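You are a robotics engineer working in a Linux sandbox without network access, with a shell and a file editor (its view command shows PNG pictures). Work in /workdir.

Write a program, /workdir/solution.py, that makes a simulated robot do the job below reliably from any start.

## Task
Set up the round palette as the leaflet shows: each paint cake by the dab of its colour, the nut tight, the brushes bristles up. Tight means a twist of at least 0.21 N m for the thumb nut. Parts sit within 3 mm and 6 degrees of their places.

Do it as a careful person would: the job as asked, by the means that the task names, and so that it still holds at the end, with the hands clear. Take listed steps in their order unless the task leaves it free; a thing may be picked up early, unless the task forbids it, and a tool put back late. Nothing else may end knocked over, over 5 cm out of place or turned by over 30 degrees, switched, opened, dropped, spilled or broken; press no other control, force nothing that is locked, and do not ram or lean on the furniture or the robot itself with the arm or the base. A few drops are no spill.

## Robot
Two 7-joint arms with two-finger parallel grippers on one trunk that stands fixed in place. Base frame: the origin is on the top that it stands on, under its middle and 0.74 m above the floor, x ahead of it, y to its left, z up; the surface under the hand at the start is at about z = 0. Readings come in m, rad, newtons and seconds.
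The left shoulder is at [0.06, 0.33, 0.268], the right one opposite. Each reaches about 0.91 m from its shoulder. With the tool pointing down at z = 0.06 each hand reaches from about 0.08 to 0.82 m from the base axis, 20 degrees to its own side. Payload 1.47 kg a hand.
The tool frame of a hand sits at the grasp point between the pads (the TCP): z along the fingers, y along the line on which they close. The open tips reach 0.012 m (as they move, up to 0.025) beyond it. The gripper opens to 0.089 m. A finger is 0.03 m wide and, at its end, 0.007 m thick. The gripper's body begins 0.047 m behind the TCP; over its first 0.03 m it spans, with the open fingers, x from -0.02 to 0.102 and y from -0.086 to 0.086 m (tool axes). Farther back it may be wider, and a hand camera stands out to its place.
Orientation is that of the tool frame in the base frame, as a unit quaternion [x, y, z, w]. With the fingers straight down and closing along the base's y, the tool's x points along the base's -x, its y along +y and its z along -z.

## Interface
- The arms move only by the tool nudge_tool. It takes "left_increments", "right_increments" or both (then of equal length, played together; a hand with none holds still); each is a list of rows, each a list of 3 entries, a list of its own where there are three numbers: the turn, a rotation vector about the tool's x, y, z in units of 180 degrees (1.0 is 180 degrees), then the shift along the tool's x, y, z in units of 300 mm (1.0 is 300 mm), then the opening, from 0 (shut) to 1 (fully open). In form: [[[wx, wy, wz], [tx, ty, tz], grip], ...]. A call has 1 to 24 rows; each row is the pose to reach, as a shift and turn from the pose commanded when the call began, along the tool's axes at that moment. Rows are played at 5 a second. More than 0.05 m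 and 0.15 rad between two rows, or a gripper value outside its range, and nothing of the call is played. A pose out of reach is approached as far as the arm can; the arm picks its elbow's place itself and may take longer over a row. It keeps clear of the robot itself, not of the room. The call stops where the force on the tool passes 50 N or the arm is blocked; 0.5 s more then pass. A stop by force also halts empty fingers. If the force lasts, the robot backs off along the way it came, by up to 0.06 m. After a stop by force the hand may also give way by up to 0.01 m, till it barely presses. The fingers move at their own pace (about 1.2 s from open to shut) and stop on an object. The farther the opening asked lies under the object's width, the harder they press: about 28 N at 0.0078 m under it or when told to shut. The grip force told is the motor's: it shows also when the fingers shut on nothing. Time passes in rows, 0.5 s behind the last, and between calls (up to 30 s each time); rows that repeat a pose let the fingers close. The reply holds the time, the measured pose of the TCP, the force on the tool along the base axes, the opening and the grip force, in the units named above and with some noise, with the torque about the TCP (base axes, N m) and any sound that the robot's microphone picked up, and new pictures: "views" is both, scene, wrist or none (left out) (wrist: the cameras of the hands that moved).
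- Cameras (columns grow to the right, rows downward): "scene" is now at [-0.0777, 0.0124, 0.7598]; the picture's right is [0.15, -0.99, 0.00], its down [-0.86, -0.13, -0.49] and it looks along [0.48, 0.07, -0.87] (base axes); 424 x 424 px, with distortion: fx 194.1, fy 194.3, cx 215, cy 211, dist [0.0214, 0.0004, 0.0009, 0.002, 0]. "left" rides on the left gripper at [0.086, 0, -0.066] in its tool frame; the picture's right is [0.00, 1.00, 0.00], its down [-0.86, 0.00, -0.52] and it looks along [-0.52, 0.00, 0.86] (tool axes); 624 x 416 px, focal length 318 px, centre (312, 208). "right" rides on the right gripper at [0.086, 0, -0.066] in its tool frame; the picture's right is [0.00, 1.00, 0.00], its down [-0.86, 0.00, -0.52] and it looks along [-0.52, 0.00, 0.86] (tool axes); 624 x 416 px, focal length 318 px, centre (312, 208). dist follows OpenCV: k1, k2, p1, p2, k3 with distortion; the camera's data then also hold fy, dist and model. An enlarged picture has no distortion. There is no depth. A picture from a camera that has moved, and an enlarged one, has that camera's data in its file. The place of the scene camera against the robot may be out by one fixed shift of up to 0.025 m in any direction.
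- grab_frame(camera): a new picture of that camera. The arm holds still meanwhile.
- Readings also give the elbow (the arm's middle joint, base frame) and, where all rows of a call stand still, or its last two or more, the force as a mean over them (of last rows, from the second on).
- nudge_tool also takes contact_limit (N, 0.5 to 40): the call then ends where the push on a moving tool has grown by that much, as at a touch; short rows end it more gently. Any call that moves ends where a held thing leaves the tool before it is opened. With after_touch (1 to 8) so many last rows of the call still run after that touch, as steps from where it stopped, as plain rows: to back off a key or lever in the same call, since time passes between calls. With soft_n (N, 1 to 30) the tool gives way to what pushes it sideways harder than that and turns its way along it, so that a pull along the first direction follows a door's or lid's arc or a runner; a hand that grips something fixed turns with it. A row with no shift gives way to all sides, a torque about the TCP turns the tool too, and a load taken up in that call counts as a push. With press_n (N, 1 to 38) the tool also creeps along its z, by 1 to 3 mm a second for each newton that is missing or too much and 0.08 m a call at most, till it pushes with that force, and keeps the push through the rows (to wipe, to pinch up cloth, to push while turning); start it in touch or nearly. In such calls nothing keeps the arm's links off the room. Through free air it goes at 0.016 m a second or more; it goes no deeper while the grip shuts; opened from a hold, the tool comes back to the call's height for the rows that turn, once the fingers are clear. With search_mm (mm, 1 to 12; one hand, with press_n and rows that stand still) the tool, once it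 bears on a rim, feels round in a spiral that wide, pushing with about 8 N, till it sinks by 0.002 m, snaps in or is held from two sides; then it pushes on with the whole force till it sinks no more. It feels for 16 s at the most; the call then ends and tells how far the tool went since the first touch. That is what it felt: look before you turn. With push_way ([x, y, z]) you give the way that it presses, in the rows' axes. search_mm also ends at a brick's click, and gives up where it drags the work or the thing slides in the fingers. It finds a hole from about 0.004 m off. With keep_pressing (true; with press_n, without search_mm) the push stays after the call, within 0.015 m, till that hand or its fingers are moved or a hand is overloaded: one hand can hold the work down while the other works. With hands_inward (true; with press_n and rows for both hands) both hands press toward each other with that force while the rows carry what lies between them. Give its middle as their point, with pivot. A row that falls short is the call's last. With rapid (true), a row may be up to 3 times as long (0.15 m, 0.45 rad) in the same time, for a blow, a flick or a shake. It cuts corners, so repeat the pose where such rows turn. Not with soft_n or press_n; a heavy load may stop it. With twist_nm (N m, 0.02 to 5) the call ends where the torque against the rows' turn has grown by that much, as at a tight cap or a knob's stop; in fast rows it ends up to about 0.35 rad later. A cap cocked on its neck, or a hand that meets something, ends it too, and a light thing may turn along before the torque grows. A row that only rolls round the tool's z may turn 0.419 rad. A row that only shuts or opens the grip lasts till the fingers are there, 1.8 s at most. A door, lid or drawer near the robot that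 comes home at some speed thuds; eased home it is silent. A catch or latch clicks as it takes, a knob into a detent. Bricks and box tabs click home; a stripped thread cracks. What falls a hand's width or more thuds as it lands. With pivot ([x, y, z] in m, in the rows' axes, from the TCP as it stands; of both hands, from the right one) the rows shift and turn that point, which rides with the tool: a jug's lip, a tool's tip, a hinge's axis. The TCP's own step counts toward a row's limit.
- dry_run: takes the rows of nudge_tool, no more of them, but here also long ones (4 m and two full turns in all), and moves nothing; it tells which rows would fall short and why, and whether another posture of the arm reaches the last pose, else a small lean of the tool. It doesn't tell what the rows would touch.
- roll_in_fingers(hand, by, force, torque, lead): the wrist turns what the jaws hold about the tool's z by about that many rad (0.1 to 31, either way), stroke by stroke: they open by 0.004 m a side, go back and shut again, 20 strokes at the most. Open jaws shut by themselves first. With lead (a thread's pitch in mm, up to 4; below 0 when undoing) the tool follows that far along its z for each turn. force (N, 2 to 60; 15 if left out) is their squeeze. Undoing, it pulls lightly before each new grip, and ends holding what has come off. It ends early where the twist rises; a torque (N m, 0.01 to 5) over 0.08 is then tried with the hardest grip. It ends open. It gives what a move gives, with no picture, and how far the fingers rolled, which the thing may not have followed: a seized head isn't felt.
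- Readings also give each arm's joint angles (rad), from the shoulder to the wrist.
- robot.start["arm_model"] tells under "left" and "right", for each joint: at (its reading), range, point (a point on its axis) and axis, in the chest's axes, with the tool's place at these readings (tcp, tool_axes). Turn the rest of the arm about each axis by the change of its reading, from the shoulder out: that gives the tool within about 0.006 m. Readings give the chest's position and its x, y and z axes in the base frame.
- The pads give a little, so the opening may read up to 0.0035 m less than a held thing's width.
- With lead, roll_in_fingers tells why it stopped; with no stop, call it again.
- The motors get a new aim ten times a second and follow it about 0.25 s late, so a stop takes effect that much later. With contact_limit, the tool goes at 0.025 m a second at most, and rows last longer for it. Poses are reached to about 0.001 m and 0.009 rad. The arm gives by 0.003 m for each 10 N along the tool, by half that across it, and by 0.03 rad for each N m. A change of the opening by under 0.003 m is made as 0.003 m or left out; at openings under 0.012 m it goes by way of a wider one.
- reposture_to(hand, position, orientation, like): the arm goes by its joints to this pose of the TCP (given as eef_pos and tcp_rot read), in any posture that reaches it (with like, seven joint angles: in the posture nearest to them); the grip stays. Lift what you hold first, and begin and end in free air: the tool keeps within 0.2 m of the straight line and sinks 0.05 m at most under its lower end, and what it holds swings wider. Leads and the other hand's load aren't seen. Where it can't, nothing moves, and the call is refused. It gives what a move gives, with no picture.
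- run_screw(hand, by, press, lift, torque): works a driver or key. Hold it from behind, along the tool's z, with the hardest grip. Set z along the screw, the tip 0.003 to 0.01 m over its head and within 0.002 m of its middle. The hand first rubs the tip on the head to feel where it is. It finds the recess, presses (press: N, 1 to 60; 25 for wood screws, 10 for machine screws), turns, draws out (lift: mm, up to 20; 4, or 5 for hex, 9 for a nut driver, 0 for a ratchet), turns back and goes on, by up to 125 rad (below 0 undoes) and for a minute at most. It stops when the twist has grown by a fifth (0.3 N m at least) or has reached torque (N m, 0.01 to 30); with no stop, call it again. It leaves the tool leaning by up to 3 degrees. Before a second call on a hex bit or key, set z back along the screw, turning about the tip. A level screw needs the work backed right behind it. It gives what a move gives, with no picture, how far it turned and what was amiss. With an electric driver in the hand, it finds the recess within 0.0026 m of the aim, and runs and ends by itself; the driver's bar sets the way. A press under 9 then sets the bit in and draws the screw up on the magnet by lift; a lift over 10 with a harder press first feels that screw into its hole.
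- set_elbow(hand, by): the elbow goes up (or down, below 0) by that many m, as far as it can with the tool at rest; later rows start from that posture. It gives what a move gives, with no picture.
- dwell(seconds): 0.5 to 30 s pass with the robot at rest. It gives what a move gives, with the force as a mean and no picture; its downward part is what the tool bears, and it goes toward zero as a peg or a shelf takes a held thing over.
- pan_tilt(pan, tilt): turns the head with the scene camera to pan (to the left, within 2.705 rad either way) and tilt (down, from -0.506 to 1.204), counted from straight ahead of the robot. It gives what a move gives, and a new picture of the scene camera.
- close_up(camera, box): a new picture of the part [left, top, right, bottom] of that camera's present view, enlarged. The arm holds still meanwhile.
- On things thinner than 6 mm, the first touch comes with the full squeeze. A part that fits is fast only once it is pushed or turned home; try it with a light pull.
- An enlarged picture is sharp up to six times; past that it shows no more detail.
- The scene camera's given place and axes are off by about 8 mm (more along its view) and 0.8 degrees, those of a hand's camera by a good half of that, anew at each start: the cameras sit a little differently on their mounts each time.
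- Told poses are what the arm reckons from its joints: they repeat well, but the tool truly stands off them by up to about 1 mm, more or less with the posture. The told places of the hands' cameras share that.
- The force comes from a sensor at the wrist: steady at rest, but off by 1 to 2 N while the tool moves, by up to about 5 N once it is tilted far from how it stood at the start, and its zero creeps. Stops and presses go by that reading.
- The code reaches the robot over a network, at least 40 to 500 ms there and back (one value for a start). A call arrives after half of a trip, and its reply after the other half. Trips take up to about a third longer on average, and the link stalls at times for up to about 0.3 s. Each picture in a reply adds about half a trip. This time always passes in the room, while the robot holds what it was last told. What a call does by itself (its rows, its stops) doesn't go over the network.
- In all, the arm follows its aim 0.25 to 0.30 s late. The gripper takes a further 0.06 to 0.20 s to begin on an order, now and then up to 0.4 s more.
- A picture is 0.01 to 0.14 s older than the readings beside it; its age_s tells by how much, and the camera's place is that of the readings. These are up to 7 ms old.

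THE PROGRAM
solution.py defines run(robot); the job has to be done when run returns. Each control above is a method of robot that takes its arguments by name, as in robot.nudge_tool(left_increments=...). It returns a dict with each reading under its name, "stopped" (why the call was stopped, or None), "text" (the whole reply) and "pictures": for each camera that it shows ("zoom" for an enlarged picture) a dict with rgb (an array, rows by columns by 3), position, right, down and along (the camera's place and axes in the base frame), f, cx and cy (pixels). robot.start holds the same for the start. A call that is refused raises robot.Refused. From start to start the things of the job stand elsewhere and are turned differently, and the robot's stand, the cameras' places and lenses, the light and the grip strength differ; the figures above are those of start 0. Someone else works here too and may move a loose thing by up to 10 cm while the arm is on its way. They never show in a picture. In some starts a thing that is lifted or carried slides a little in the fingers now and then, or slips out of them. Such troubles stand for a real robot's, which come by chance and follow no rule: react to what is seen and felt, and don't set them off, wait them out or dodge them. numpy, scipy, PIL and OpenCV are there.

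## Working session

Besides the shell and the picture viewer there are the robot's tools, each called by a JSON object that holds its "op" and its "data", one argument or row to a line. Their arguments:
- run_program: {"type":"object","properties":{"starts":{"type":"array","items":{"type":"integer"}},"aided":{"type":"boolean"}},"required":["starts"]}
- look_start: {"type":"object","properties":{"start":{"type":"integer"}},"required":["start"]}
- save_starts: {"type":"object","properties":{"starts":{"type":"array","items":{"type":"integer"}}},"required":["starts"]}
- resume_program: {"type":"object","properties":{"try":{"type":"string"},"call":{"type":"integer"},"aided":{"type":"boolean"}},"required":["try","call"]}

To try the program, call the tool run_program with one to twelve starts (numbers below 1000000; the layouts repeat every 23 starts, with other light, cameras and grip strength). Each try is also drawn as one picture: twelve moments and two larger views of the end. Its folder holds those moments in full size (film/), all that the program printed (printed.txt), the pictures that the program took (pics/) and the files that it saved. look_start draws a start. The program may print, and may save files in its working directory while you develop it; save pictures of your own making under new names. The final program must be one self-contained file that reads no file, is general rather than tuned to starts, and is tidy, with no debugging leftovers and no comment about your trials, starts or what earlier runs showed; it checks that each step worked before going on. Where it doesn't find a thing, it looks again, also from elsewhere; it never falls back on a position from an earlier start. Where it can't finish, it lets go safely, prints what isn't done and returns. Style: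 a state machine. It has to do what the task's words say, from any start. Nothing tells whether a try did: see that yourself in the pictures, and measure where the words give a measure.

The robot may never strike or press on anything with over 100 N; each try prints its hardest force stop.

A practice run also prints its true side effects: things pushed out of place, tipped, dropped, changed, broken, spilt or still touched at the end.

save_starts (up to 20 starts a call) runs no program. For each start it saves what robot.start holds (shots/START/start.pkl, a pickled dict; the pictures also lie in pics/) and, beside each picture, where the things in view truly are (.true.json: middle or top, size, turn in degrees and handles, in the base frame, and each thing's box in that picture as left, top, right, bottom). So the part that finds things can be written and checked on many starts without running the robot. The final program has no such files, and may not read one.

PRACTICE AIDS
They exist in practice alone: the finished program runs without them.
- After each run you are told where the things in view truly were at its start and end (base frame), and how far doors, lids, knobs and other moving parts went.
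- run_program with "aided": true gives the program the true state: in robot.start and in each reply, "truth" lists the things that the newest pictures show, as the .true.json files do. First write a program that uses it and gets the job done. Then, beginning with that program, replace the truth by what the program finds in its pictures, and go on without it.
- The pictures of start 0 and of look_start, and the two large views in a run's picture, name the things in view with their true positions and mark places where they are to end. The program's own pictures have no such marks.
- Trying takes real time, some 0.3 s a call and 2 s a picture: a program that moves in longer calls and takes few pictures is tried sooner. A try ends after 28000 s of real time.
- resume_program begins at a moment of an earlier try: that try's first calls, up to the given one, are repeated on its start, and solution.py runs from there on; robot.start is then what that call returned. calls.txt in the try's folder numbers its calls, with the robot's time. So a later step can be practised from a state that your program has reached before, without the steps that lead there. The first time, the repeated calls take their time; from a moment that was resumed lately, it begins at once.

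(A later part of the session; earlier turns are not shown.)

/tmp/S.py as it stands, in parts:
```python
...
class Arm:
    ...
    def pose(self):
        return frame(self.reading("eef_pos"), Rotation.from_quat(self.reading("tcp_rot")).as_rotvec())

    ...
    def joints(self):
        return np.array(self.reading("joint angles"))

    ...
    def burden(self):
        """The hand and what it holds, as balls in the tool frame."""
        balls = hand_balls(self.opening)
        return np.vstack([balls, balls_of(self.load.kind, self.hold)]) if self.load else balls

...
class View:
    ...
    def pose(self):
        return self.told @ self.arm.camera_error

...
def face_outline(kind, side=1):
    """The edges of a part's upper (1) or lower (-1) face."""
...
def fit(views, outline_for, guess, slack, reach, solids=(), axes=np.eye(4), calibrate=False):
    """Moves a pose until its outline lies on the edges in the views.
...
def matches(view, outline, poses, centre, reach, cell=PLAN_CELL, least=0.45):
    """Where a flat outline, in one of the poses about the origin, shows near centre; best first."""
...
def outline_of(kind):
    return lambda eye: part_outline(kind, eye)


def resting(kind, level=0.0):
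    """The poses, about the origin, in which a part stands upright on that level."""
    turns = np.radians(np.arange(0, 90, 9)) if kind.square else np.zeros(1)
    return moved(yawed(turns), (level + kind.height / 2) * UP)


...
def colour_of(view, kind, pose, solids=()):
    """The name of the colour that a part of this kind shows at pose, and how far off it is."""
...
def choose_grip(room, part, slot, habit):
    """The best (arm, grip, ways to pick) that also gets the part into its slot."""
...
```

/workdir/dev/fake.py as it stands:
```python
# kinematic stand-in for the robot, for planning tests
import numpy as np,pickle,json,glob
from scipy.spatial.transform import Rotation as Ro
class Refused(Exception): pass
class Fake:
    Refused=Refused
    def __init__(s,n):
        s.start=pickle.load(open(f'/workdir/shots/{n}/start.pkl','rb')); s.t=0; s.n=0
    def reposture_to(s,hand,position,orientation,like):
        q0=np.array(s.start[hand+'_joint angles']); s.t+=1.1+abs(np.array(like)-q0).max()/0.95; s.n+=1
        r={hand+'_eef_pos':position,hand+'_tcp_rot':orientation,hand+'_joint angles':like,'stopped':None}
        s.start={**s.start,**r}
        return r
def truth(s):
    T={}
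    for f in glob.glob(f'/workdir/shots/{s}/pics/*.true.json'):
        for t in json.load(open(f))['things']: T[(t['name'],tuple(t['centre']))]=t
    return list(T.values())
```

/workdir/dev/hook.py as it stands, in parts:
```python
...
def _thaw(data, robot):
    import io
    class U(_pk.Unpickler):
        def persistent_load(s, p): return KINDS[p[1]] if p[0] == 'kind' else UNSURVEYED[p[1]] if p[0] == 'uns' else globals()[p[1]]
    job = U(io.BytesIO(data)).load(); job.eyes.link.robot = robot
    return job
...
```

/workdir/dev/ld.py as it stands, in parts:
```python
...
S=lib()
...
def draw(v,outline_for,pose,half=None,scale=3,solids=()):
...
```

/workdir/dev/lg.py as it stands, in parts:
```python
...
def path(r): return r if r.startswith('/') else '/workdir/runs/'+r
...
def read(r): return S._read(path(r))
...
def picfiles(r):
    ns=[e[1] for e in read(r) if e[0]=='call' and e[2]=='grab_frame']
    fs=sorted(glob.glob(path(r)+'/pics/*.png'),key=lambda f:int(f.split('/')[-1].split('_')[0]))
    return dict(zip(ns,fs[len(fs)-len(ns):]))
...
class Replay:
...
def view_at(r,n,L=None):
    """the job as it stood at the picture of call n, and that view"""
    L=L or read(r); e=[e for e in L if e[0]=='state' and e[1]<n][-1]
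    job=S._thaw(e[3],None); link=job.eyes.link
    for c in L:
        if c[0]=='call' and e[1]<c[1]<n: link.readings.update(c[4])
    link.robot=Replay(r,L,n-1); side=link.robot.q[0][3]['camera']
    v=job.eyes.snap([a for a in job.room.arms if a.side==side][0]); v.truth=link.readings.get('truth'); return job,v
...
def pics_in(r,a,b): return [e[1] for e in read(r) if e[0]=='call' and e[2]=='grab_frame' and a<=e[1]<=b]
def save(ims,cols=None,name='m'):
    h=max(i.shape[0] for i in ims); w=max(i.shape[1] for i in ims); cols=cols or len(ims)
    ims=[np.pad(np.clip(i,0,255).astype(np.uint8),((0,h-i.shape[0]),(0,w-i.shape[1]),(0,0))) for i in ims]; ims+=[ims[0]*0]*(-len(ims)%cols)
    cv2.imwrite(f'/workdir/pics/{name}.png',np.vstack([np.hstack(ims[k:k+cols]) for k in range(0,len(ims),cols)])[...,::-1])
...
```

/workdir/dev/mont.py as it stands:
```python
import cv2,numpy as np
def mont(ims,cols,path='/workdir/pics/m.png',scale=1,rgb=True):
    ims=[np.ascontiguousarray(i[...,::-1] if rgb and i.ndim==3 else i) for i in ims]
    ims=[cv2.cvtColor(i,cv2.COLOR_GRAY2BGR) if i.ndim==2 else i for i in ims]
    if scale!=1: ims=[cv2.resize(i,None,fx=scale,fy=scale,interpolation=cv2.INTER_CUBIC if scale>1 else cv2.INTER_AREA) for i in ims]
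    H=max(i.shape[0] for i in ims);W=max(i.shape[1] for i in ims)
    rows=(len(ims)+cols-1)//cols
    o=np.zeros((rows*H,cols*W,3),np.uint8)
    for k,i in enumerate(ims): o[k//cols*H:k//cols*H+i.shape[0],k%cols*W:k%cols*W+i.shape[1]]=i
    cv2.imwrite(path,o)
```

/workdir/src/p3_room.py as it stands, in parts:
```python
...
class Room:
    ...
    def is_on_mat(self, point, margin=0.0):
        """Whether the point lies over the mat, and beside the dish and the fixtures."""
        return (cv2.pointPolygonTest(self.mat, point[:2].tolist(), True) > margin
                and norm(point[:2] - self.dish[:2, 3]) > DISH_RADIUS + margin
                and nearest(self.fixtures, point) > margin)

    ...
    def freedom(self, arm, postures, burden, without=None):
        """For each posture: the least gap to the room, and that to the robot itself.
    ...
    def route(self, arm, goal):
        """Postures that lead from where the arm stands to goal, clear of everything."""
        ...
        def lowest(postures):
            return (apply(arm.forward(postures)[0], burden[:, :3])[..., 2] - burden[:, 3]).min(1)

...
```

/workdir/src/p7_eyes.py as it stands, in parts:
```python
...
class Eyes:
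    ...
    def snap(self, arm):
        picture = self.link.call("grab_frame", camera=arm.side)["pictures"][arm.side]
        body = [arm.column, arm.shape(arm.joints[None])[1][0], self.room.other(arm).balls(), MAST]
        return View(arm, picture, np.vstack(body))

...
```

```bash
cd /workdir; cat dev/ld.py; for s in 23 24 26 27 28 31 32 34; do echo "== $s"; cat runs/022_start$s/printed.txt | cut -c1-220; done
```

```text
import sys,pickle,glob,types,numpy as np,cv2,importlib.util
sys.path[:0]=['/workdir/dev']
from mont import mont
import fake
np.set_printoptions(precision=4,suppress=True,linewidth=220)
def lib():
    m=types.ModuleType('S'); sys.modules['S']=m
    src=''.join(open(f).read() for f in sorted(glob.glob('/workdir/src/p*.py')))
    open('/tmp/S.py','w').write(src); exec(compile(src,'/tmp/S.py','exec'),m.__dict__); return m
S=lib()
def mkview(e,arm):
    arm.pose=e['tool']; t=e['told']
    v=S.View(arm,dict(position=t[:3,3],right=t[:3,0],down=t[:3,1],along=t[:3,2],f=e['focal'],cx=e['centre'][0]+.5,cy=e['centre'][1]+.5,rgb=e['rgb']),e['blockers'][34:])
    v.rgb=e['rgb']; v.name=e['name']; v.truth=e.get('truth'); v.e=e; return v
class A:
    def __init__(s,side): s.side=side; s.camera_error=np.eye(4); s.load=None; s.opening=0.012; s.mat_tint=None
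def load(path):
    L=pickle.load(open(path+'/log.pkl','rb')); arms={h:A(h) for h in('left','right')}
    return [mkview(e,arms[e['side']]) for e in L if 'rgb' in e],arms
def survey(n): return load(glob.glob(f'/workdir/runs/01[12]_start{n}')[0])
def truth(vs):
    T={}
    for v in vs:
        for t in v.truth or []: T[(t['name'],tuple(t['centre']))]=t
    return list(T.values())
def calibrated(n):
    vs,arms=survey(n); R=[S.find_dish(v) for v in vs]
    for side,arm in arms.items():
        V=[v for v,r in zip(vs,R) if r is not None and v.arm is arm]; g=[r for v,r in zip(vs,R) if r is not None and v.arm is arm][0]
        f=S.fit(V,S.dish_outline,g,S.ON_A_LEVEL,0.012,calibrate=True); f=S.fit(V,S.dish_outline,f.pose,S.ON_A_LEVEL,0.003,calibrate=True)
    return vs,arms,f.pose
def draw(v,outline_for,pose,half=None,scale=3,solids=()):
    t=S.trace(v,outline_for,pose,0,solids); c=v.pixels(pose[:3,3]); 
    if t is None: return np.zeros((10,10,3),np.uint8)
    px=v.pixels(S.apply(pose,t.points)); half=half or int(abs(px-c).max()+8)
    M=np.array([[scale,0,-(c[0]-half)*scale],[0,scale,-(c[1]-half)*scale]],float)
    im=np.clip(cv2.warpAffine(v.image,M,(int(2*half*scale),)*2,flags=cv2.INTER_CUBIC),0,255).astype(np.uint8)
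    m=abs(t.misfit(pose))
    for p,s,e in zip(px,t.sharp,m):
        q=(M@[*p,1]).round().astype(int); cv2.circle(im,tuple(map(int,q)),1,(0,255,0) if s and e<1 else (255,0,0) if s else (0,0,255),-1)
    return im
== 23
orange paint cake [0.396 0.14  0.147] dish [([0.435, 0.167, 0.017], 31)]
blue paint cake [0.385 0.069 0.143] dish [([0.391, 0.07, 0.022], 0)]
beige paint cake [0.207 0.28  0.139] mat [([0.21, 0.262, 0.01], 180)]
black paint cake [0.204 0.19  0.15 ] mat [([0.219, 0.184, 0.01], 180)]
grey paint cake [ 0.42  -0.158  0.146] mat [([0.365, -0.164, 0.01], 0)]
brush plate [0.553 0.36  0.141] mat [([0.544, 0.386, 0.007], 0)]
spacer sleeve [0.323 0.019 0.14 ] dish [([0.356, 0.043, 0.023], 90)]
thumb nut [ 0.531 -0.151  0.145] mat []
brush [ 0.424 -0.014  0.158] dish []
brush [0.283 0.472 0.157] mat []
brush plate [0.49  0.338 0.149] mat [([0.657, 0.316, 0.007], 0)]
== 24
orange paint cake [0.126 0.161 0.139] mat [([0.137, 0.142, 0.01], 180)]
green paint cake [0.32  0.03  0.143] dish [([0.315, 0.049, 0.022], 0)]
grey paint cake [0.267 0.147 0.143] dish [([0.259, 0.144, 0.029], 0)]
black paint cake [0.313 0.299 0.144] mat [([0.25, 0.364, 0.01], 180)]
brush plate [0.304 0.055 0.141] dish [([0.289, 0.044, 0.034], 153)]
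spacer sleeve [0.262 0.128 0.144] dish [([0.265, 0.103, 0.035], 125)]
thumb nut [ 0.435 -0.133  0.144] mat []
brush [0.315 0.031 0.185] dish []
brush [0.302 0.49  0.182] mat []
brush plate [0.246 0.093 0.147] dish [([0.285, 0.035, 0.034], 164), ([0.235, 0.083, 0.037], 29)]
== 26
orange paint cake [0.365 0.256 0.14 ] dish [([0.471, 0.326, 0.019], 90)]
beige paint cake setback the left arm cannot get to where it is wanted
pink paint cake [0.345 0.095 0.143] dish [([0.36, 0.095, 0.029], 0)]
black paint cake [0.253 0.379 0.139] mat [([0.201, 0.368, 0.01], 0)]
grey paint cake [0.304 0.161 0.148] dish [([0.311, 0.19, 0.022], 0)]
brush plate [0.498 0.51  0.143] mat [([0.614, 0.51, 0.007], 180)]
thumb nut setback the left hand was stopped: stopped in row 6 (left hand): the held thing left the tool; the commanded pose is now the measured one
brush [0.434 0.069 0.187] dish []
brush plate [0.335 0.13  0.145] dish [([0.335, 0.133, 0.032], 29), ([0.614, 0.51, 0.007], 180)]
== 27
yellow paint cake [ 0.202 -0.211  0.143] dish [([0.1, -0.23, 0.01], 0)]
purple paint cake [ 0.226 -0.523  0.141] mat [([0.228, -0.519, 0.01], 180)]
green paint cake [ 0.213 -0.265  0.153] dish [([0.153, -0.303, 0.016], 160)]
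black paint cake [ 0.363 -0.229  0.144] dish [([0.313, -0.231, 0.022], 180)]
grey paint cake [ 0.413 -0.465  0.148] mat [([0.504, -0.403, 0.017], 31)]
brush plate [ 0.45  -0.131  0.144] mat [([0.383, -0.008, 0.018], 164)]
spacer sleeve [ 0.48  -0.131  0.148] mat [([0.471, -0.165, 0.011], 90)]
thumb nut [ 0.43  -0.554  0.148] mat []
brush [0.264 0.077 0.172] mat []
brush [0.269 0.095 0.161] mat []
brush plate [0.537 0.065 0.142] mat []
== 28
brown paint cake [0.309 0.114 0.146] dish [([0.345, 0.082, 0.031], 90)]
blue paint cake [0.401 0.138 0.145] dish [([0.403, 0.139, 0.022], 0)]
green paint cake [0.062 0.041 0.149] mat [([0.07, 0.076, 0.01], 0)]
black paint cake [0.308 0.167 0.146] dish [([0.296, 0.159, 0.031], 90)]
grey paint cake [0.276 0.116 0.144] dish [([0.138, -0.062, 0.019], 90)]
brush plate [0.368 0.093 0.151] dish [([0.443, -0.025, 0.007], 0)]
spacer sleeve setback the left hand was stopped: stopped in row 2 (left hand): the force on the tool changed by as much as was asked; the commanded pose now lies on the row's line, as far along as the tool got
thumb nut [0.478 0.21  0.142] dish []
brush [ 0.281 -0.27   0.206] mat []
brush [ 0.296 -0.222  0.173] mat []
brush plate [0.49  0.437 0.144] mat [([0.443, -0.025, 0.007], 0), ([0.479, 0.433, 0.007], 0)]
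== 31
grey paint cake setback the right hand was stopped: stopped in row 6 (right hand): the held thing left the tool; the commanded pose is now the measured one
beige paint cake [0.2   0.287 0.144] mat [([0.133, 0.239, 0.01], 180)]
green paint cake [0.297 0.078 0.144] dish [([0.286, 0.08, 0.031], 90)]
black paint cake [0.291 0.282 0.143] mat [([0.311, 0.309, 0.01], 180)]
brush plate [0.673 0.353 0.144] mat [([0.61, 0.353, 0.007], 180)]
spacer sleeve [ 0.479 -0.199  0.139] mat [([0.494, -0.244, 0.011], 90)]
thumb nut [0.433 0.102 0.144] dish []
brush [ 0.236 -0.363  0.178] mat []
brush plate setback the brush plate is not where it was
== 32
red paint cake [ 0.133 -0.101  0.146] mat [([0.2, -0.291, 0.01], 0)]
blue paint cake [0.331 0.006 0.142] mat [([0.346, -0.053, 0.01], 0)]
beige paint cake [0.37  0.092 0.147] dish [([0.398, 0.098, 0.022], 0)]
black paint cake [0.235 0.357 0.143] mat [([0.26, 0.308, 0.01], 0)]
grey paint cake [0.253 0.129 0.144] dish [([0.201, 0.111, 0.01], 180)]
brush plate [0.328 0.141 0.145] dish [([0.311, 0.122, 0.026], 0)]
spacer sleeve setback the spacer sleeve is not where it was
thumb nut [0.475 0.02  0.143] mat []
brush [0.436 0.237 0.184] dish [([0.455, 0.178, 0.025], 90)]
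brush plate [0.601 0.421 0.142] mat [([0.311, 0.122, 0.026], 0), ([0.518, 0.319, 0.007], 0)]
== 34
survey: the views of the dish do not agree
survey: the left camera does not see the dish
survey: the left camera does not see the dish
survey: the left camera does not see the dish
survey: the left camera does not see the dish
survey: the left camera does not see the dish
survey: the left camera does not see the dish
survey: the left camera does not see the dish
survey: the left camera does not see the dish
beige paint cake [ 0.227 -0.218  0.144] dish [([0.069, -0.117, 0.01], 0)]
green paint cake [ 0.181 -0.377  0.137] mat [([0.139, -0.356, 0.01], 180)]
blue paint cake [ 0.25  -0.185  0.141] dish [([0.164, -0.164, 0.01], 180)]
black paint cake [ 0.299 -0.295  0.142] dish [([0.303, -0.307, 0.031], 90)]
grey paint cake [ 0.343 -0.15   0.144] dish [([0.37, -0.203, 0.022], 180)]
brush plate [0.584 0.078 0.142] mat [([0.675, 0.015, 0.007], 0)]
spacer sleeve [ 0.487 -0.603  0.14 ] mat [([0.435, -0.612, 0.011], 90)]
thumb nut [ 0.553 -0.45   0.15 ] mat []
brush setback the right arm cannot get to where it is wanted
brush plate [ 0.455 -0.035  0.142] mat [([0.45, -0.015, 0.007], 0), ([0.675, 0.015, 0.007], 0)]
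```

View /workdir/start0/pics/000_scene.png

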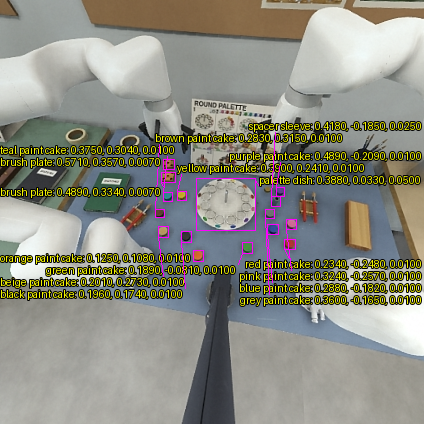

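```bash
cd /workdir; python3 dev/lg.py 022_start34 0 75 | cut -c1-170; python3 - <<'E'
import sys; sys.path[:0]=['dev']
from lg import *
r='022_start34'
ns=pics_in(r,0,60)
print(ns)
save([cv2.resize(cv2.imread(picfiles(r)[n])[...,::-1],None,fx=.5,fy=.5) for n in ns[:24]],4)
E
```

```text
1 nudge l 1r g12.0  [456.4, -77.9, 276.2] F [0.1, 0.0, 0.0] w 0.0115 0.2 
2 nudge r 1r g12.0  [359.5, -554.2, 336.5] F [0.1, 0.0, -0.1] w 0.0115 0.1 
3 repos r   [229.3, -660.7, 370.7] F [0.1, 0.1, -0.2] w 0.0115 0.0 
4 repos l   [410.0, 66.0, 378.0] F [2.0, 0.9, 0.4] w 0.0115 0.0 
5 pic left
6 repos l   [515.4, 205.9, 378.4] F [-0.2, 0.0, -1.4] w 0.0115 0.2 
7 pic left
8 repos l   [210.1, 165.3, 378.3] F [2.1, 1.0, 0.1] w 0.0115 0.0 
9 pic left
10 repos l   [266.6, 485.2, 378.9] F [-0.1, -0.4, -1.6] w 0.0115 0.1 
11 pic left
12 repos l   [458.5, 565.6, 378.5] F [-1.0, -0.8, -1.7] w 0.0115 0.0 
13 pic left
14 repos l   [110.9, 745.5, 378.5] F [-0.9, -0.7, -1.8] w 0.0115 0.1 
15 pic left
16 nudge l 2r g12.0  [109.5, 745.6, 397.9] F [-0.6, -0.8, -1.8] w 0.0115 0.0 
17 nudge r 1r g12.0  [229.5, -660.0, 369.5] F [0.1, 0.1, -0.2] w 0.0115 0.1 
18 nudge l 1r g12.0  [109.6, 745.5, 398.0] F [-0.7, -0.8, -1.8] w 0.0115 0.1 
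19 repos l   [230.1, 660.2, 370.8] F [0.4, 0.2, 0.1] w 0.0115 0.0 
20 repos r   [499.3, -352.6, 378.6] F [-0.1, 0.6, -0.7] w 0.0115 0.0 
21 repos r   [229.0, -65.3, 378.7] F [0.5, 0.3, -0.2] w 0.0115 0.0 
22 pic right
23 repos r   [437.7, -100.1, 378.3] F [0.7, 0.5, -0.4] w 0.0115 0.1 
24 pic right
25 repos r   [153.1, -74.9, 392.0] F [0.4, 0.5, -0.3] w 0.0115 0.1 
26 pic right
27 repos r   [265.5, -273.3, 378.2] F [-0.2, 0.2, -0.5] w 0.0115 0.1 
28 pic right
29 repos r   [516.1, -394.1, 378.5] F [0.3, 0.0, -0.6] w 0.0115 0.0 
30 pic right
31 repos r   [233.8, -573.4, 377.9] F [0.1, -0.2, -0.5] w 0.0115 0.1 
32 pic right
33 repos r   [229.6, -660.1, 369.9] F [0.0, 0.0, -0.7] w 0.0115 0.1 
34 repos l   [353.4, 105.7, 378.8] F [0.9, 0.5, -0.5] w 0.0115 0.2 
35 pic left
36 repos l   [515.3, 205.4, 378.4] F [-0.1, -0.3, -1.6] w 0.0115 0.1 
37 pic left
38 repos l   [210.4, 165.6, 378.7] F [1.7, 0.9, 0.3] w 0.0115 0.1 
39 pic left
40 repos l   [266.5, 485.3, 378.4] F [0.1, -0.2, -1.5] w 0.0115 0.0 
41 pic left
42 repos l   [460.9, 564.5, 378.8] F [-0.7, -0.6, -1.8] w 0.0115 0.2 
43 pic left
44 repos l   [110.6, 745.6, 377.9] F [-0.7, -0.7, -1.6] w 0.0115 0.0 
45 pic left
46 nudge l 2r g12.0  [109.7, 745.8, 398.4] F [-0.9, -0.5, -2.0] w 0.0115 0.0 
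47 nudge r 1r g12.0  [230.1, -659.8, 370.0] F [0.2, -0.3, -0.3] w 0.0115 0.0 
48 nudge l 1r g12.0  [109.8, 745.7, 398.3] F [-0.9, -0.6, -2.1] w 0.0115 0.0 
49 repos l   [230.0, 660.0, 370.5] F [0.1, 0.0, 0.2] w 0.0115 0.1 
50 repos r   [370.9, -225.3, 429.6] F [0.5, -0.3, -0.1] w 0.0115 0.1 
51 repos r   [285.1, -105.8, 378.5] F [0.2, 0.2, -0.1] w 0.0115 0.1 
52 pic right
53 repos r   [460.0, -165.6, 378.3] F [0.3, 0.1, -0.3] w 0.0115 0.2 
54 pic right
55 repos r   [210.3, -165.1, 378.8] F [0.1, 0.3, -0.6] w 0.0115 0.0 
56 pic right
57 repos r   [334.4, -486.2, 378.5] F [0.2, -0.1, -0.2] w 0.0115 0.1 
58 pic right
59 repos r   [515.7, -606.0, 377.7] F [0.8, 0.4, -0.3] w 0.0115 0.0 
60 pic right
61 repos r   [164.1, -785.9, 378.8] F [0.2, 0.6, -0.4] w 0.0115 0.0 
62 pic right
63 repos r   [230.7, -659.3, 370.1] F [-0.2, 0.2, 0.1] w 0.0115 0.0 
64 repos l   [353.2, 105.2, 379.3] F [0.9, 0.3, -0.3] w 0.0115 0.0 
65 pic left
66 repos l   [515.1, 205.4, 378.5] F [0.1, -0.4, -1.5] w 0.0115 0.1 
67 pic left
68 repos l   [209.5, 164.9, 378.1] F [1.7, 1.5, 0.5] w 0.0115 0.2 
69 pic left
70 repos l   [266.0, 485.3, 378.4] F [0.2, -0.6, -1.5] w 0.0115 0.1 
71 pic left
72 repos l   [458.9, 565.6, 378.7] F [-0.8, -0.8, -1.9] w 0.0115 0.0 
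73 pic left
74 repos l   [107.7, 745.1, 377.9] F [-1.4, -1.0, -2.0] w 0.0115 0.1 
75 pic left
[5, 7, 9, 11, 13, 15, 22, 24, 26, 28, 30, 32, 35, 37, 39, 41, 43, 45, 52, 54, 56, 58, 60]
```

View /workdir/pics/m.png

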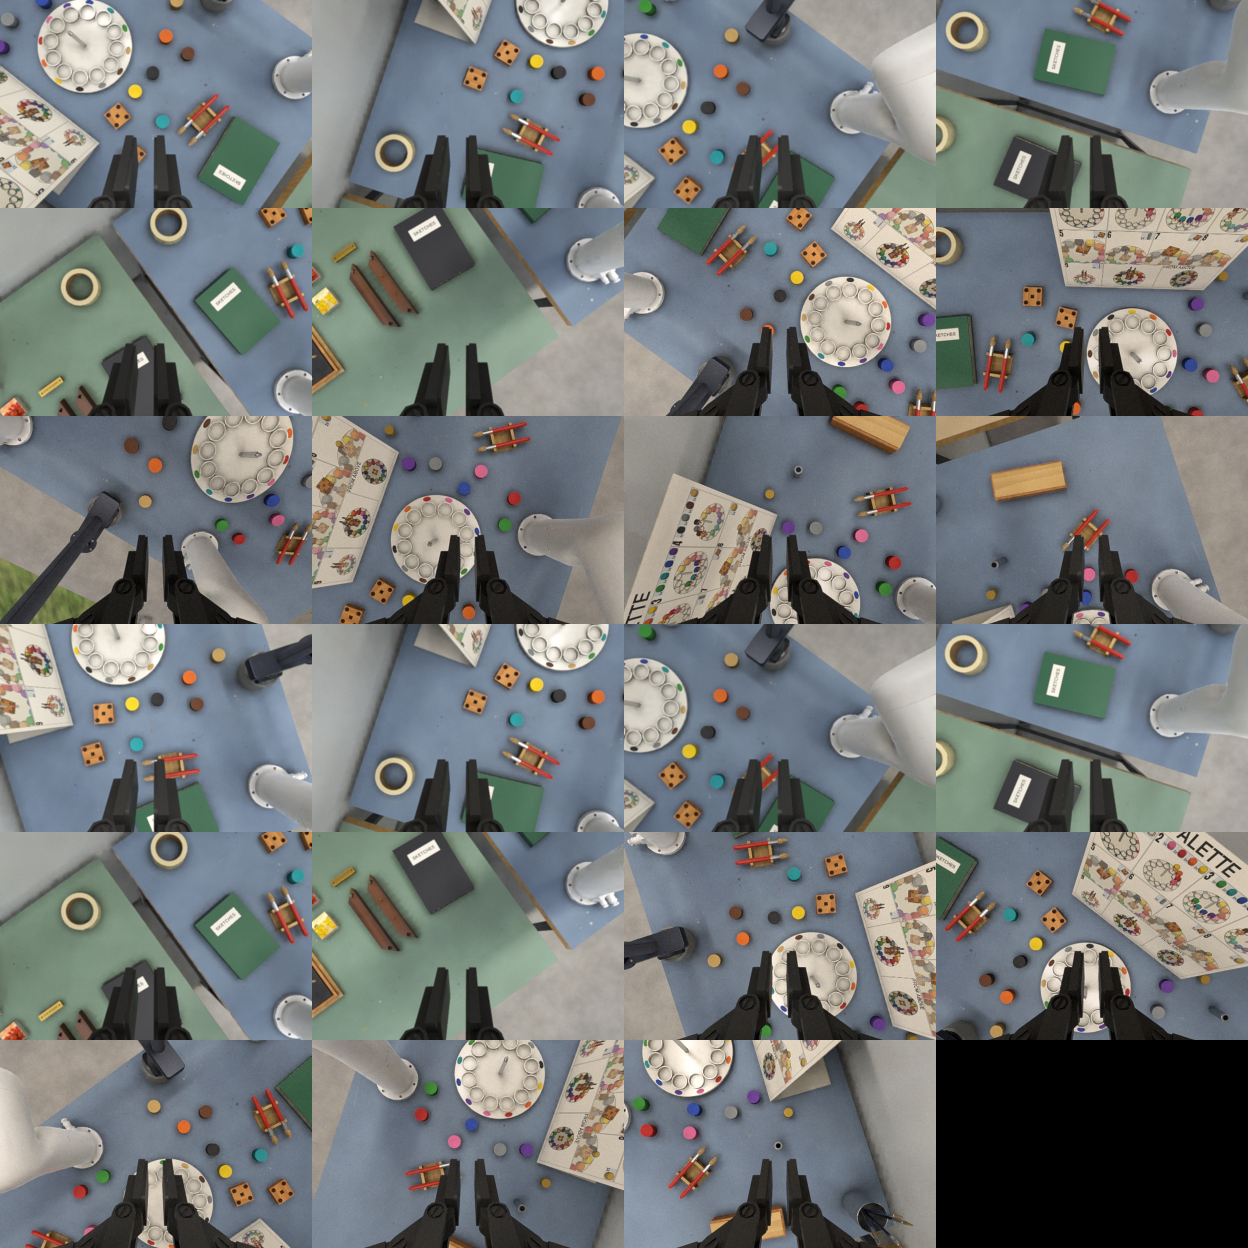

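```bash
cd /workdir; python3 - <<'E'
import sys; sys.path[:0]=['dev']
from lg import *
for r in ['022_start26','022_start34','022_start28','022_start32','022_start31']:
    L=read(r)
    print(r,[(e[1],e[4]) for e in L if e[0]=='state'], [ (e[1],e[4][:200]) for e in L if e[0]=='refused'])
E
```

```text
022_start26 [(66, 'orange paint cake'), (97, 'pink paint cake'), (119, 'black paint cake'), (141, 'grey paint cake'), (164, 'brush plate'), (201, 'brush'), (223, 'brush plate')] []
022_start34 [(314, 'beige paint cake'), (334, 'green paint cake'), (354, 'blue paint cake'), (374, 'black paint cake'), (394, 'grey paint cake'), (416, 'brush plate'), (441, 'spacer sleeve'), (461, 'thumb nut'), (488, 'brush plate')] []
022_start28 [(69, 'brown paint cake'), (89, 'blue paint cake'), (112, 'green paint cake'), (134, 'black paint cake'), (154, 'grey paint cake'), (175, 'brush plate'), (203, 'thumb nut'), (224, 'brush'), (247, 'brush'), (267, 'brush plate')] []
022_start32 [(65, 'red paint cake'), (87, 'blue paint cake'), (109, 'beige paint cake'), (131, 'black paint cake'), (150, 'grey paint cake'), (171, 'brush plate'), (199, 'thumb nut'), (219, 'brush'), (242, 'brush plate')] []
022_start31 [(78, 'beige paint cake'), (97, 'green paint cake'), (116, 'black paint cake'), (137, 'brush plate'), (160, 'spacer sleeve'), (179, 'thumb nut'), (203, 'brush')] [(199, 'it found no way there; nothing moved')]
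```

```bash
cd /workdir; python3 dev/lg.py 022_start26 66 86 | cut -c1-170; echo; python3 dev/lg.py 022_start34 461 478 | cut -c1-170; echo;  python3 dev/lg.py 022_start28 175 190 | cut -c1-190; echo;  python3 dev/lg.py 022_start32 171 186 | cut -c1-170; echo;  python3 dev/lg.py 022_start31 195 220 | cut -c1-170
```

```text
66 dwell r  {'seconds': 2} [230.5, -659.8, 369.8] F [-0.2, -0.1, -0.1] w 0.0123 0.0 
-- DROPPED orange paint cake t=109
67 repos l   [288.6, 311.2, 258.2] F [0.1, -0.4, -0.3] w 0.0469 0.0 
68 pic left
69 repos l   [492.7, 340.9, 137.1] F [-0.2, 0.0, -0.1] w 0.0469 0.2 
70 pic left
71 repos l   [462.6, 301.1, 136.8] F [-0.3, -0.1, 0.1] w 0.0469 0.0 
72 pic left
73 repos l   [492.5, 310.7, 136.6] F [-0.2, -0.1, 0.0] w 0.0469 0.0 
74 pic left
75 nudge l 1r g51.8  [492.5, 310.5, 136.7] F [-0.2, -0.1, 0.1] w 0.0514 0.1 
76 repos l   [92.3, 431.1, 151.4] F [0.0, 0.0, -0.3] w 0.0514 0.0 
77 pic left
78 nudge l 2r g51.8  [93.3, 430.3, 86.5] F [0.0, -0.3, 0.0] w 0.0514 0.1 
79 pic left
80 nudge l 2r g51.8 {'contact_limit': 5} [92.7, 430.2, 36.4] F [-0.1, -0.4, -0.2] w 0.0514 0.1 
81 nudge l 1r g27.8  [92.6, 430.1, 36.5] F [-0.4, -0.4, 0.2] w 0.0381 19.6 
82 nudge l 6r g27.8  [93.3, 430.7, 151.5] F [0.0, 0.2, -0.4] w 0.0381 19.6 
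83 nudge l 1r g46.8  [93.2, 430.6, 151.4] F [-0.1, -0.1, -0.2] w 0.0469 0.1 
84 nudge l 1r g55.9  [93.2, 430.6, 151.4] F [-0.1, 0.1, -0.3] w 0.0556 0.1 
85 nudge l 1r g55.9  [92.9, 430.4, 171.7] F [0.2, -0.1, -0.4] w 0.0556 0.1 
86 nudge l 1r g51.8  [92.9, 430.5, 171.5] F [0.2, -0.1, -0.4] w 0.0514 0.0 

461 dwell r  {'seconds': 2} [558.0, -466.4, 165.4] F [1.0, -0.5, 0.3] w 0.0367 0.0 
-- DROPPED thumb nut t=692
462 repos r   [535.2, -441.1, 280.0] F [1.2, -0.5, 0.4] w 0.0367 0.1 
463 repos r   [523.7, -361.4, 259.2] F [0.8, 0.0, 0.2] w 0.0367 0.0 
464 pic right
465 repos r   [564.7, -442.0, 166.9] F [0.6, 0.1, -0.2] w 0.0367 0.0 
466 pic right
467 repos r   [565.7, -446.1, 216.3] F [0.5, 0.0, 0.1] w 0.0364 0.0 
468 repos r   [567.2, -449.5, 166.7] F [1.0, -0.1, 0.4] w 0.0367 0.0 
469 pic right
470 repos r   [550.1, -565.7, 185.1] F [1.0, -0.1, 0.1] w 0.0367 0.1 
471 repos r   [490.4, -494.8, 148.5] F [1.1, 0.1, 0.5] w 0.0367 0.1 
472 pic right
473 nudge r 1r g25.2  [490.7, -494.9, 148.6] F [1.0, -0.1, 0.5] w 0.0256 0.1 
474 nudge r 1r g34.6  [490.7, -494.9, 148.5] F [1.0, -0.1, 0.4] w 0.0349 0.1 
475 nudge r 1r g34.6  [490.3, -494.6, 168.2] F [1.0, -0.1, 0.4] w 0.0349 0.1 
476 nudge r 1r g69.0  [490.1, -494.8, 169.0] F [0.6, 0.0, 0.4] w 0.0688 0.0 
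477 repos r   [510.8, -365.4, 163.0] F [0.8, 0.2, 0.8] w 0.0688 0.0 
478 repos r   [498.5, -138.5, 210.8] F [1.2, -0.1, 0.6] w 0.0688 0.2 

175 dwell r  {'seconds': 2} [230.7, -659.4, 370.2] F [-0.2, -0.4, -0.3] w 0.0116 0.0 
-- DROPPED brush plate t=301
176 repos l   [274.7, 93.3, 258.3] F [0.1, -0.6, 0.1] w 0.0644 0.1 
177 pic left
178 repos l   [451.4, -50.6, 125.2] F [-0.2, -0.8, 0.2] w 0.0644 0.0 
179 pic left
180 repos l   [451.7, -0.2, 124.7] F [0.1, -0.8, 0.0] w 0.0644 0.0 
181 pic left
182 repos l   [469.8, -24.8, 124.4] F [-0.1, -0.7, 0.1] w 0.0644 0.1 
183 pic left
184 nudge l 1r g36.0  [469.7, -24.6, 124.6] F [-0.1, -0.8, 0.2] w 0.0364 0.2 
185 repos l   [163.6, -49.0, 165.7] F [0.3, -0.8, -0.1] w 0.0364 0.0 
186 pic left
187 nudge l 2r g36.0  [165.9, -48.8, 100.7] F [-0.2, -0.8, 0.2] w 0.0364 0.1 
188 pic left
189 nudge l 2r g36.0 {'contact_limit': 5} [165.9, -50.0, 60.9] F [0.3, -0.2, 2.4] w 0.036 0.1 stopped in row 2 : the force on the tool changed by as much as was ask
190 nudge l 1r g45.0  [165.8, -49.9, 60.9] F [-0.3, -0.6, 0.3] w 0.0452 0.1 

171 dwell r  {'seconds': 2} [229.8, -659.9, 370.3] F [0.2, -0.3, 0.0] w 0.0465 0.0 
-- DROPPED brush plate t=274
172 repos l   [234.0, 141.0, 259.3] F [0.2, 0.1, -0.1] w 0.0644 0.0 
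173 pic left
174 repos l   [319.5, 96.7, 144.0] F [0.1, 0.4, -0.3] w 0.0644 0.1 
175 pic left
176 repos l   [319.3, 135.8, 254.6] F [0.2, 0.3, -0.1] w 0.0644 0.0 
177 repos l   [319.5, 147.4, 143.8] F [0.2, 0.8, -0.2] w 0.0644 0.1 
178 pic left
179 repos l   [325.9, 142.9, 193.5] F [0.0, 0.5, -0.2] w 0.0644 0.1 
180 repos l   [332.1, 137.4, 143.3] F [-0.2, 0.5, -0.1] w 0.0644 0.1 
181 pic left
182 nudge l 1r g36.0  [332.2, 137.4, 143.5] F [-0.3, 0.6, -0.1] w 0.0363 0.1 
183 repos l   [106.3, 118.2, 165.0] F [-0.1, 0.3, -0.3] w 0.0363 0.1 
184 pic left
185 nudge l 2r g36.0  [107.1, 119.2, 100.1] F [0.1, 0.2, -0.2] w 0.0363 0.0 
186 pic left

195 pic right
196 nudge r 2r g25.2 {'contact_limit': 5} [339.7, -302.5, 37.8] F [0.0, 0.3, 0.5] w 0.0256 0.1 
197 nudge r 1r g1.2  [339.7, -302.5, 37.9] F [-0.1, 0.3, 0.7] w 0.012 21.8 
198 nudge r 6r g1.2  [339.9, -302.3, 141.1] F [0.0, -0.1, -0.3] w 0.012 22.2 
199 reposture_to REFUSED it found no way there; nothing moved
200 repos r   [364.6, -255.3, 180.0] F [-0.4, -0.3, -0.3] w 0.012 21.9 
201 repos r   [270.0, -338.2, 209.7] F [-0.1, -0.1, -0.1] w 0.012 21.7 
202 nudge r 1r g20.2  [270.2, -337.8, 209.7] F [-0.1, -0.1, 0.0] w 0.0208 0.0 
203 dwell r  {'seconds': 2} [270.2, -337.8, 209.7] F [0.0, -0.2, -0.1] w 0.0208 0.0 
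-- DROPPED brush t=385
204 repos r   [312.0, -307.8, 258.9] F [-0.3, -0.3, -0.1] w 0.0208 0.0 
205 pic right
206 repos r   [265.0, -383.6, 163.5] F [0.3, -0.1, 0.3] w 0.0208 0.0 
207 pic right
208 repos r   [246.9, -329.2, 163.6] F [-0.1, -0.5, 0.3] w 0.0208 0.2 
209 pic right
210 repos r   [243.4, -350.5, 276.9] F [0.3, -0.3, 0.3] w 0.0208 0.0 
211 repos r   [247.5, -371.3, 166.3] F [0.1, -0.1, 0.0] w 0.0208 0.0 
212 pic right
213 repos r   [229.7, -660.2, 369.8] F [0.1, 0.0, 0.0] w 0.0208 0.1 
214 nudge l 1r g69.0  [230.0, 659.5, 369.6] F [0.3, -0.2, -0.1] w 0.0692 0.0 
215 repos l   [461.2, 272.2, 143.3] F [0.2, -0.5, -0.1] w 0.0692 0.2 
216 pic left
217 nudge l 2r g69.0  [460.7, 273.9, 78.4] F [0.4, -0.7, 0.2] w 0.0692 0.0 
218 pic left
219 nudge l 1r g78.2  [460.7, 274.0, 78.3] F [0.3, -0.6, 0.0] w 0.0784 0.1 
220 nudge l 3r g78.2  [460.8, 274.2, 135.9] F [0.0, -0.6, -0.2] w 0.0784 0.1 
```

```bash
cd /workdir; python3 - <<'E'
import sys; sys.path[:0]=['dev']
from lg import *
ims=[]
for r,ns in (('022_start32',(184,186)),('022_start31',(216,218))):
    for n in ns: ims.append(cv2.imread(picfiles(r)[n])[...,::-1])
save(ims,2)
E
```

```text
(no output)
```

View /workdir/pics/m.png

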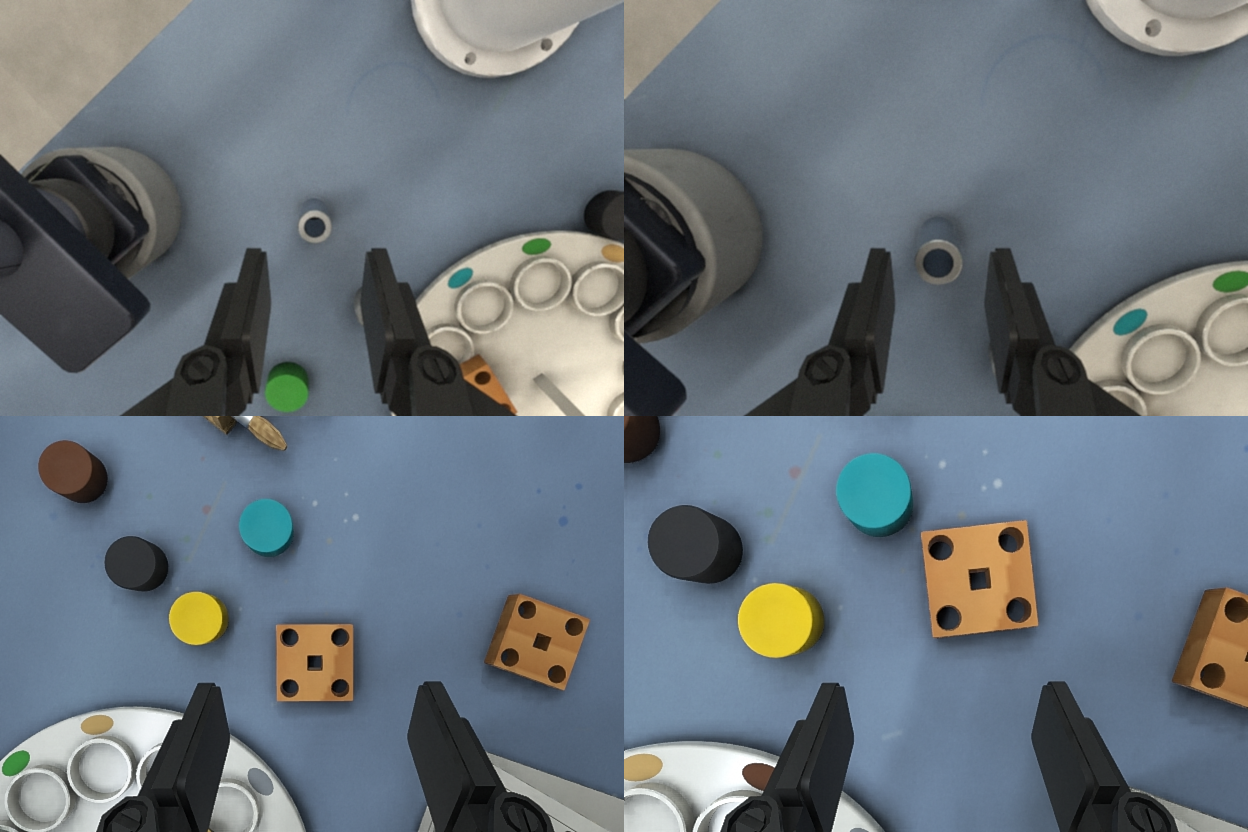

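```bash
cd /workdir; python3 - <<'E'
import sys; sys.path[:0]=['dev']
from lg import *
r='022_start32'
L=read(r)
def view_of(r,n):
    L=read(r); e=[e for e in L if e[0]=='state' and e[1]<n][-1]
    job=S._thaw(e[3],None); link=job.eyes.link
    for c in L:
        if c[0]=='call' and e[1]<c[1]<n: link.readings.update(c[4])
    link.robot=Replay(r,L,n-1); side=link.robot.q[0][3]['camera']
    v=job.eyes.snap([a for a in job.room.arms if a.side==side][0]); v.truth=link.readings.get('truth'); return job,v
ims=[]
for n in (184,186):
    job,v=view_at(r,n)
    p=[p for p in job.room.parts if p.kind is S.SLEEVE][0]
    print(p.pose[:3,3],[t for t in v.truth if 'sleeve' in t['name']])
    for g in S.matches(v,S.face_outline(S.SLEEVE),S.resting(S.SLEEVE),p.pose[:3,3],0.14):
        f=S.fit([v],S.outline_of(S.SLEEVE),g,S.ON_A_LEVEL,0.003)
        print(g[:3,3],S.colour_of(v,S.SLEEVE,g),f.support,f.shown,S.colour_of(v,S.SLEEVE,f.pose), job.room.is_on_mat(g[:3,3]))
    f=S.fit([v],S.outline_of(S.SLEEVE),p.pose,S.ON_A_LEVEL,0.003)
    print(f.support,f.shown,S.colour_of(v,S.SLEEVE,f.pose))
    ims.append(draw(v,S.outline_of(S.SLEEVE),f.pose,50,5))
save(ims)
E
```

```text
[0.104  0.1206 0.025 ] [{'name': 'spacer sleeve', 'centre': [0.104, 0.121, 0.025], 'size': [0.023, 0.023, 0.05], 'yaw': -47.0, 'tilt': 0, 'foot_top_z': [0.0, 0.05]}]
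[0.1045 0.1211 0.025 ] ('bore', np.float64(0.12110888553307841)) 1.0 1.0 ('bore', np.float64(0.11837477105524412)) True
[0.2275 0.1751 0.025 ] (None, inf) 0.4095238095238095 1.0 (None, inf) False
[0.1975 0.1751 0.025 ] (None, inf) 0.23809523809523808 1.0 (None, inf) True
[0.232  0.1421 0.025 ] (None, inf) 0.36363636363636365 0.6285714285714286 (None, inf) False
[0.2065 0.1466 0.025 ] (None, inf) 0.2537313432835821 0.638095238095238 (None, inf) True
1.0 1.0 ('bore', np.float64(0.1187588245141903))
[0.104  0.1206 0.025 ] [{'name': 'spacer sleeve', 'centre': [0.104, 0.121, 0.025], 'size': [0.023, 0.023, 0.05], 'yaw': -47.0, 'tilt': 0, 'foot_top_z': [0.0, 0.05]}]
[0.217  0.1751 0.025 ] (None, inf) 0.3047619047619048 1.0 (None, inf) False
[0.103  0.1226 0.025 ] ('bore', np.float64(0.11253205054865534)) 0.6534653465346535 1.0 ('bore', np.float64(0.11637829560046058)) True
[0.193  0.1526 0.025 ] (None, inf) 0.13793103448275862 0.8285714285714286 (None, inf) True
[0.187  0.1751 0.025 ] (None, inf) 0.2761904761904762 1.0 (None, inf) True
0.6633663366336634 1.0 ('bore', np.float64(0.11745845724931844))
```

View /workdir/pics/m.png

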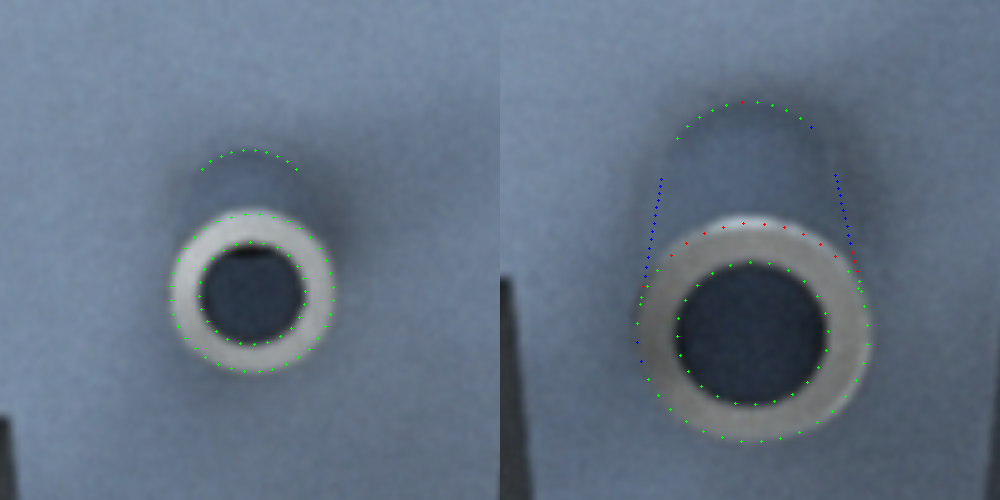

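```bash
cd /workdir; python3 - <<'E'
import sys; sys.path[:0]=['dev']
from lg import *
r='022_start34'; L=read(r)
e=[e for e in L if e[0]=='state' and e[1]==461][0]
job=S._thaw(e[3],None); link=job.eyes.link
for c in L:
    if c[0]=='call' and 461<c[1]<=473: link.readings.update(c[4])
room=job.room; arm=room.arms[1]
gap,own=room.freedom(arm,arm.joints[None],arm.burden()); print(gap,own,arm.lowest())
for part in [p for p in room.parts if p.kind is S.BRUSH]:
    slot=[s for s in job.slots if s.kind is S.BRUSH][0]
    try: a,grip,picks=S.choose_grip(room,part,slot,arm)
    except S.Setback as s: print(s); continue
    print(part.pose[:3,3],a.side,grip,len(picks))
    seen=[]
    for w in picks[:12]:
        g,o=room.freedom(a,w.posture[None],a.burden())
        try: res=len(room.route(a,w.posture))
        except S.NoWay as s: res='no'
        print('  ',w.index,round(w.cost,2),w.top[:3,3],g,o,res,w.posture)
E
```

```text
[0.065] [0.1878] 0.1199168095789181
[0.3176 0.1581 0.018 ] right Grip(pitch=-1.0, depth=0.007, level=0.104, cost=0.7) 4
   0 1.11 [0.366  0.1501 0.1404] [0.065] [0.1934] no [ 0.809   0.6717  0.0087  1.3783  0.4636  1.4489 -2.3034]
   0 1.12 [0.366  0.1501 0.1404] [0.065] [0.186] no [ 0.8594  0.6733 -0.0635  1.3751  0.5033  1.4632 -2.3254]
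   0 1.53 [0.366  0.1501 0.1404] [0.065] [0.1252] no [ 1.2612  0.7874 -0.6852  1.341   0.8599  1.6405 -2.5011]
   0 1.6 [0.366  0.1501 0.1404] [0.065] [0.2035] no [ 0.2279  0.8688  0.887   1.3959 -0.1205  1.3742 -1.9542]
[0.3292 0.2113 0.0056] right Grip(pitch=-1.2, depth=0.006, level=0.107, cost=2) 4
   0 1.17 [0.3776 0.2034 0.1432] [0.065] [0.1724] no [ 0.8971  0.7505  0.0274  1.2093  0.3131  1.3721 -2.1523]
   0 1.19 [0.3776 0.2034 0.1432] [0.065] [0.1601] no [ 0.9766  0.7536 -0.099   1.2046  0.396   1.391  -2.1935]
   0 1.58 [0.3776 0.2034 0.1432] [0.065] [0.1088] no [ 1.3068  0.8591 -0.6757  1.1731  0.7868  1.5348 -2.3646]
   0 1.66 [0.3776 0.2034 0.1432] [0.065] [0.1724] no [ 0.4156  0.9215  0.8497  1.2098 -0.2995  1.3696 -1.8333]
[ 0.27   -0.5914  0.018 ] right Grip(pitch=-1.0, depth=0.007, level=0.104, cost=0.7) 4
   0 0.53 [ 0.3125 -0.5668  0.1405] [0.065] [0.1691] 2 [-0.452  -0.0489 -0.0154  2.3927 -0.5102  1.1856  2.4394]
   0 0.53 [ 0.3125 -0.5668  0.1405] [0.065] [0.1661] 2 [-0.5705 -0.0493  0.1021  2.3933 -0.5052  1.1829  2.435 ]
   0 0.9 [ 0.3125 -0.5668  0.1405] [0.065] [0.1452] 2 [ 0.3229 -0.0677 -0.7825  2.3884 -0.5503  1.2083  2.4739]
   0 1.39 [ 0.3125 -0.5668  0.1405] [0.065] [0.1351] 2 [-1.6442 -0.1311  1.1592  2.4031 -0.401   1.1347  2.3457]
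[ 0.2471 -0.5516  0.018 ] right Grip(pitch=-1.0, depth=0.007, level=0.104, cost=0.7) 4
   0 0.52 [ 0.2895 -0.5268  0.1405] [0.065] [0.1516] 2 [-0.3623 -0.1703 -0.0306  2.5179 -0.4837  1.2074  2.4915]
   0 0.53 [ 0.2895 -0.5268  0.1405] [0.065] [0.1485] 2 [-0.5076 -0.1719  0.1118  2.5201 -0.463   1.1967  2.4727]
   0 0.89 [ 0.2895 -0.5268  0.1405] [0.065] [0.1303] 2 [ 0.3558 -0.2252 -0.729   2.5044 -0.5991  1.2796  2.5975]
   0 1.36 [ 0.2895 -0.5268  0.1405] [0.065] [0.1157] 2 [-1.5017 -0.3798  1.0814  2.5404 -0.1676  1.1013  2.208 ]
```

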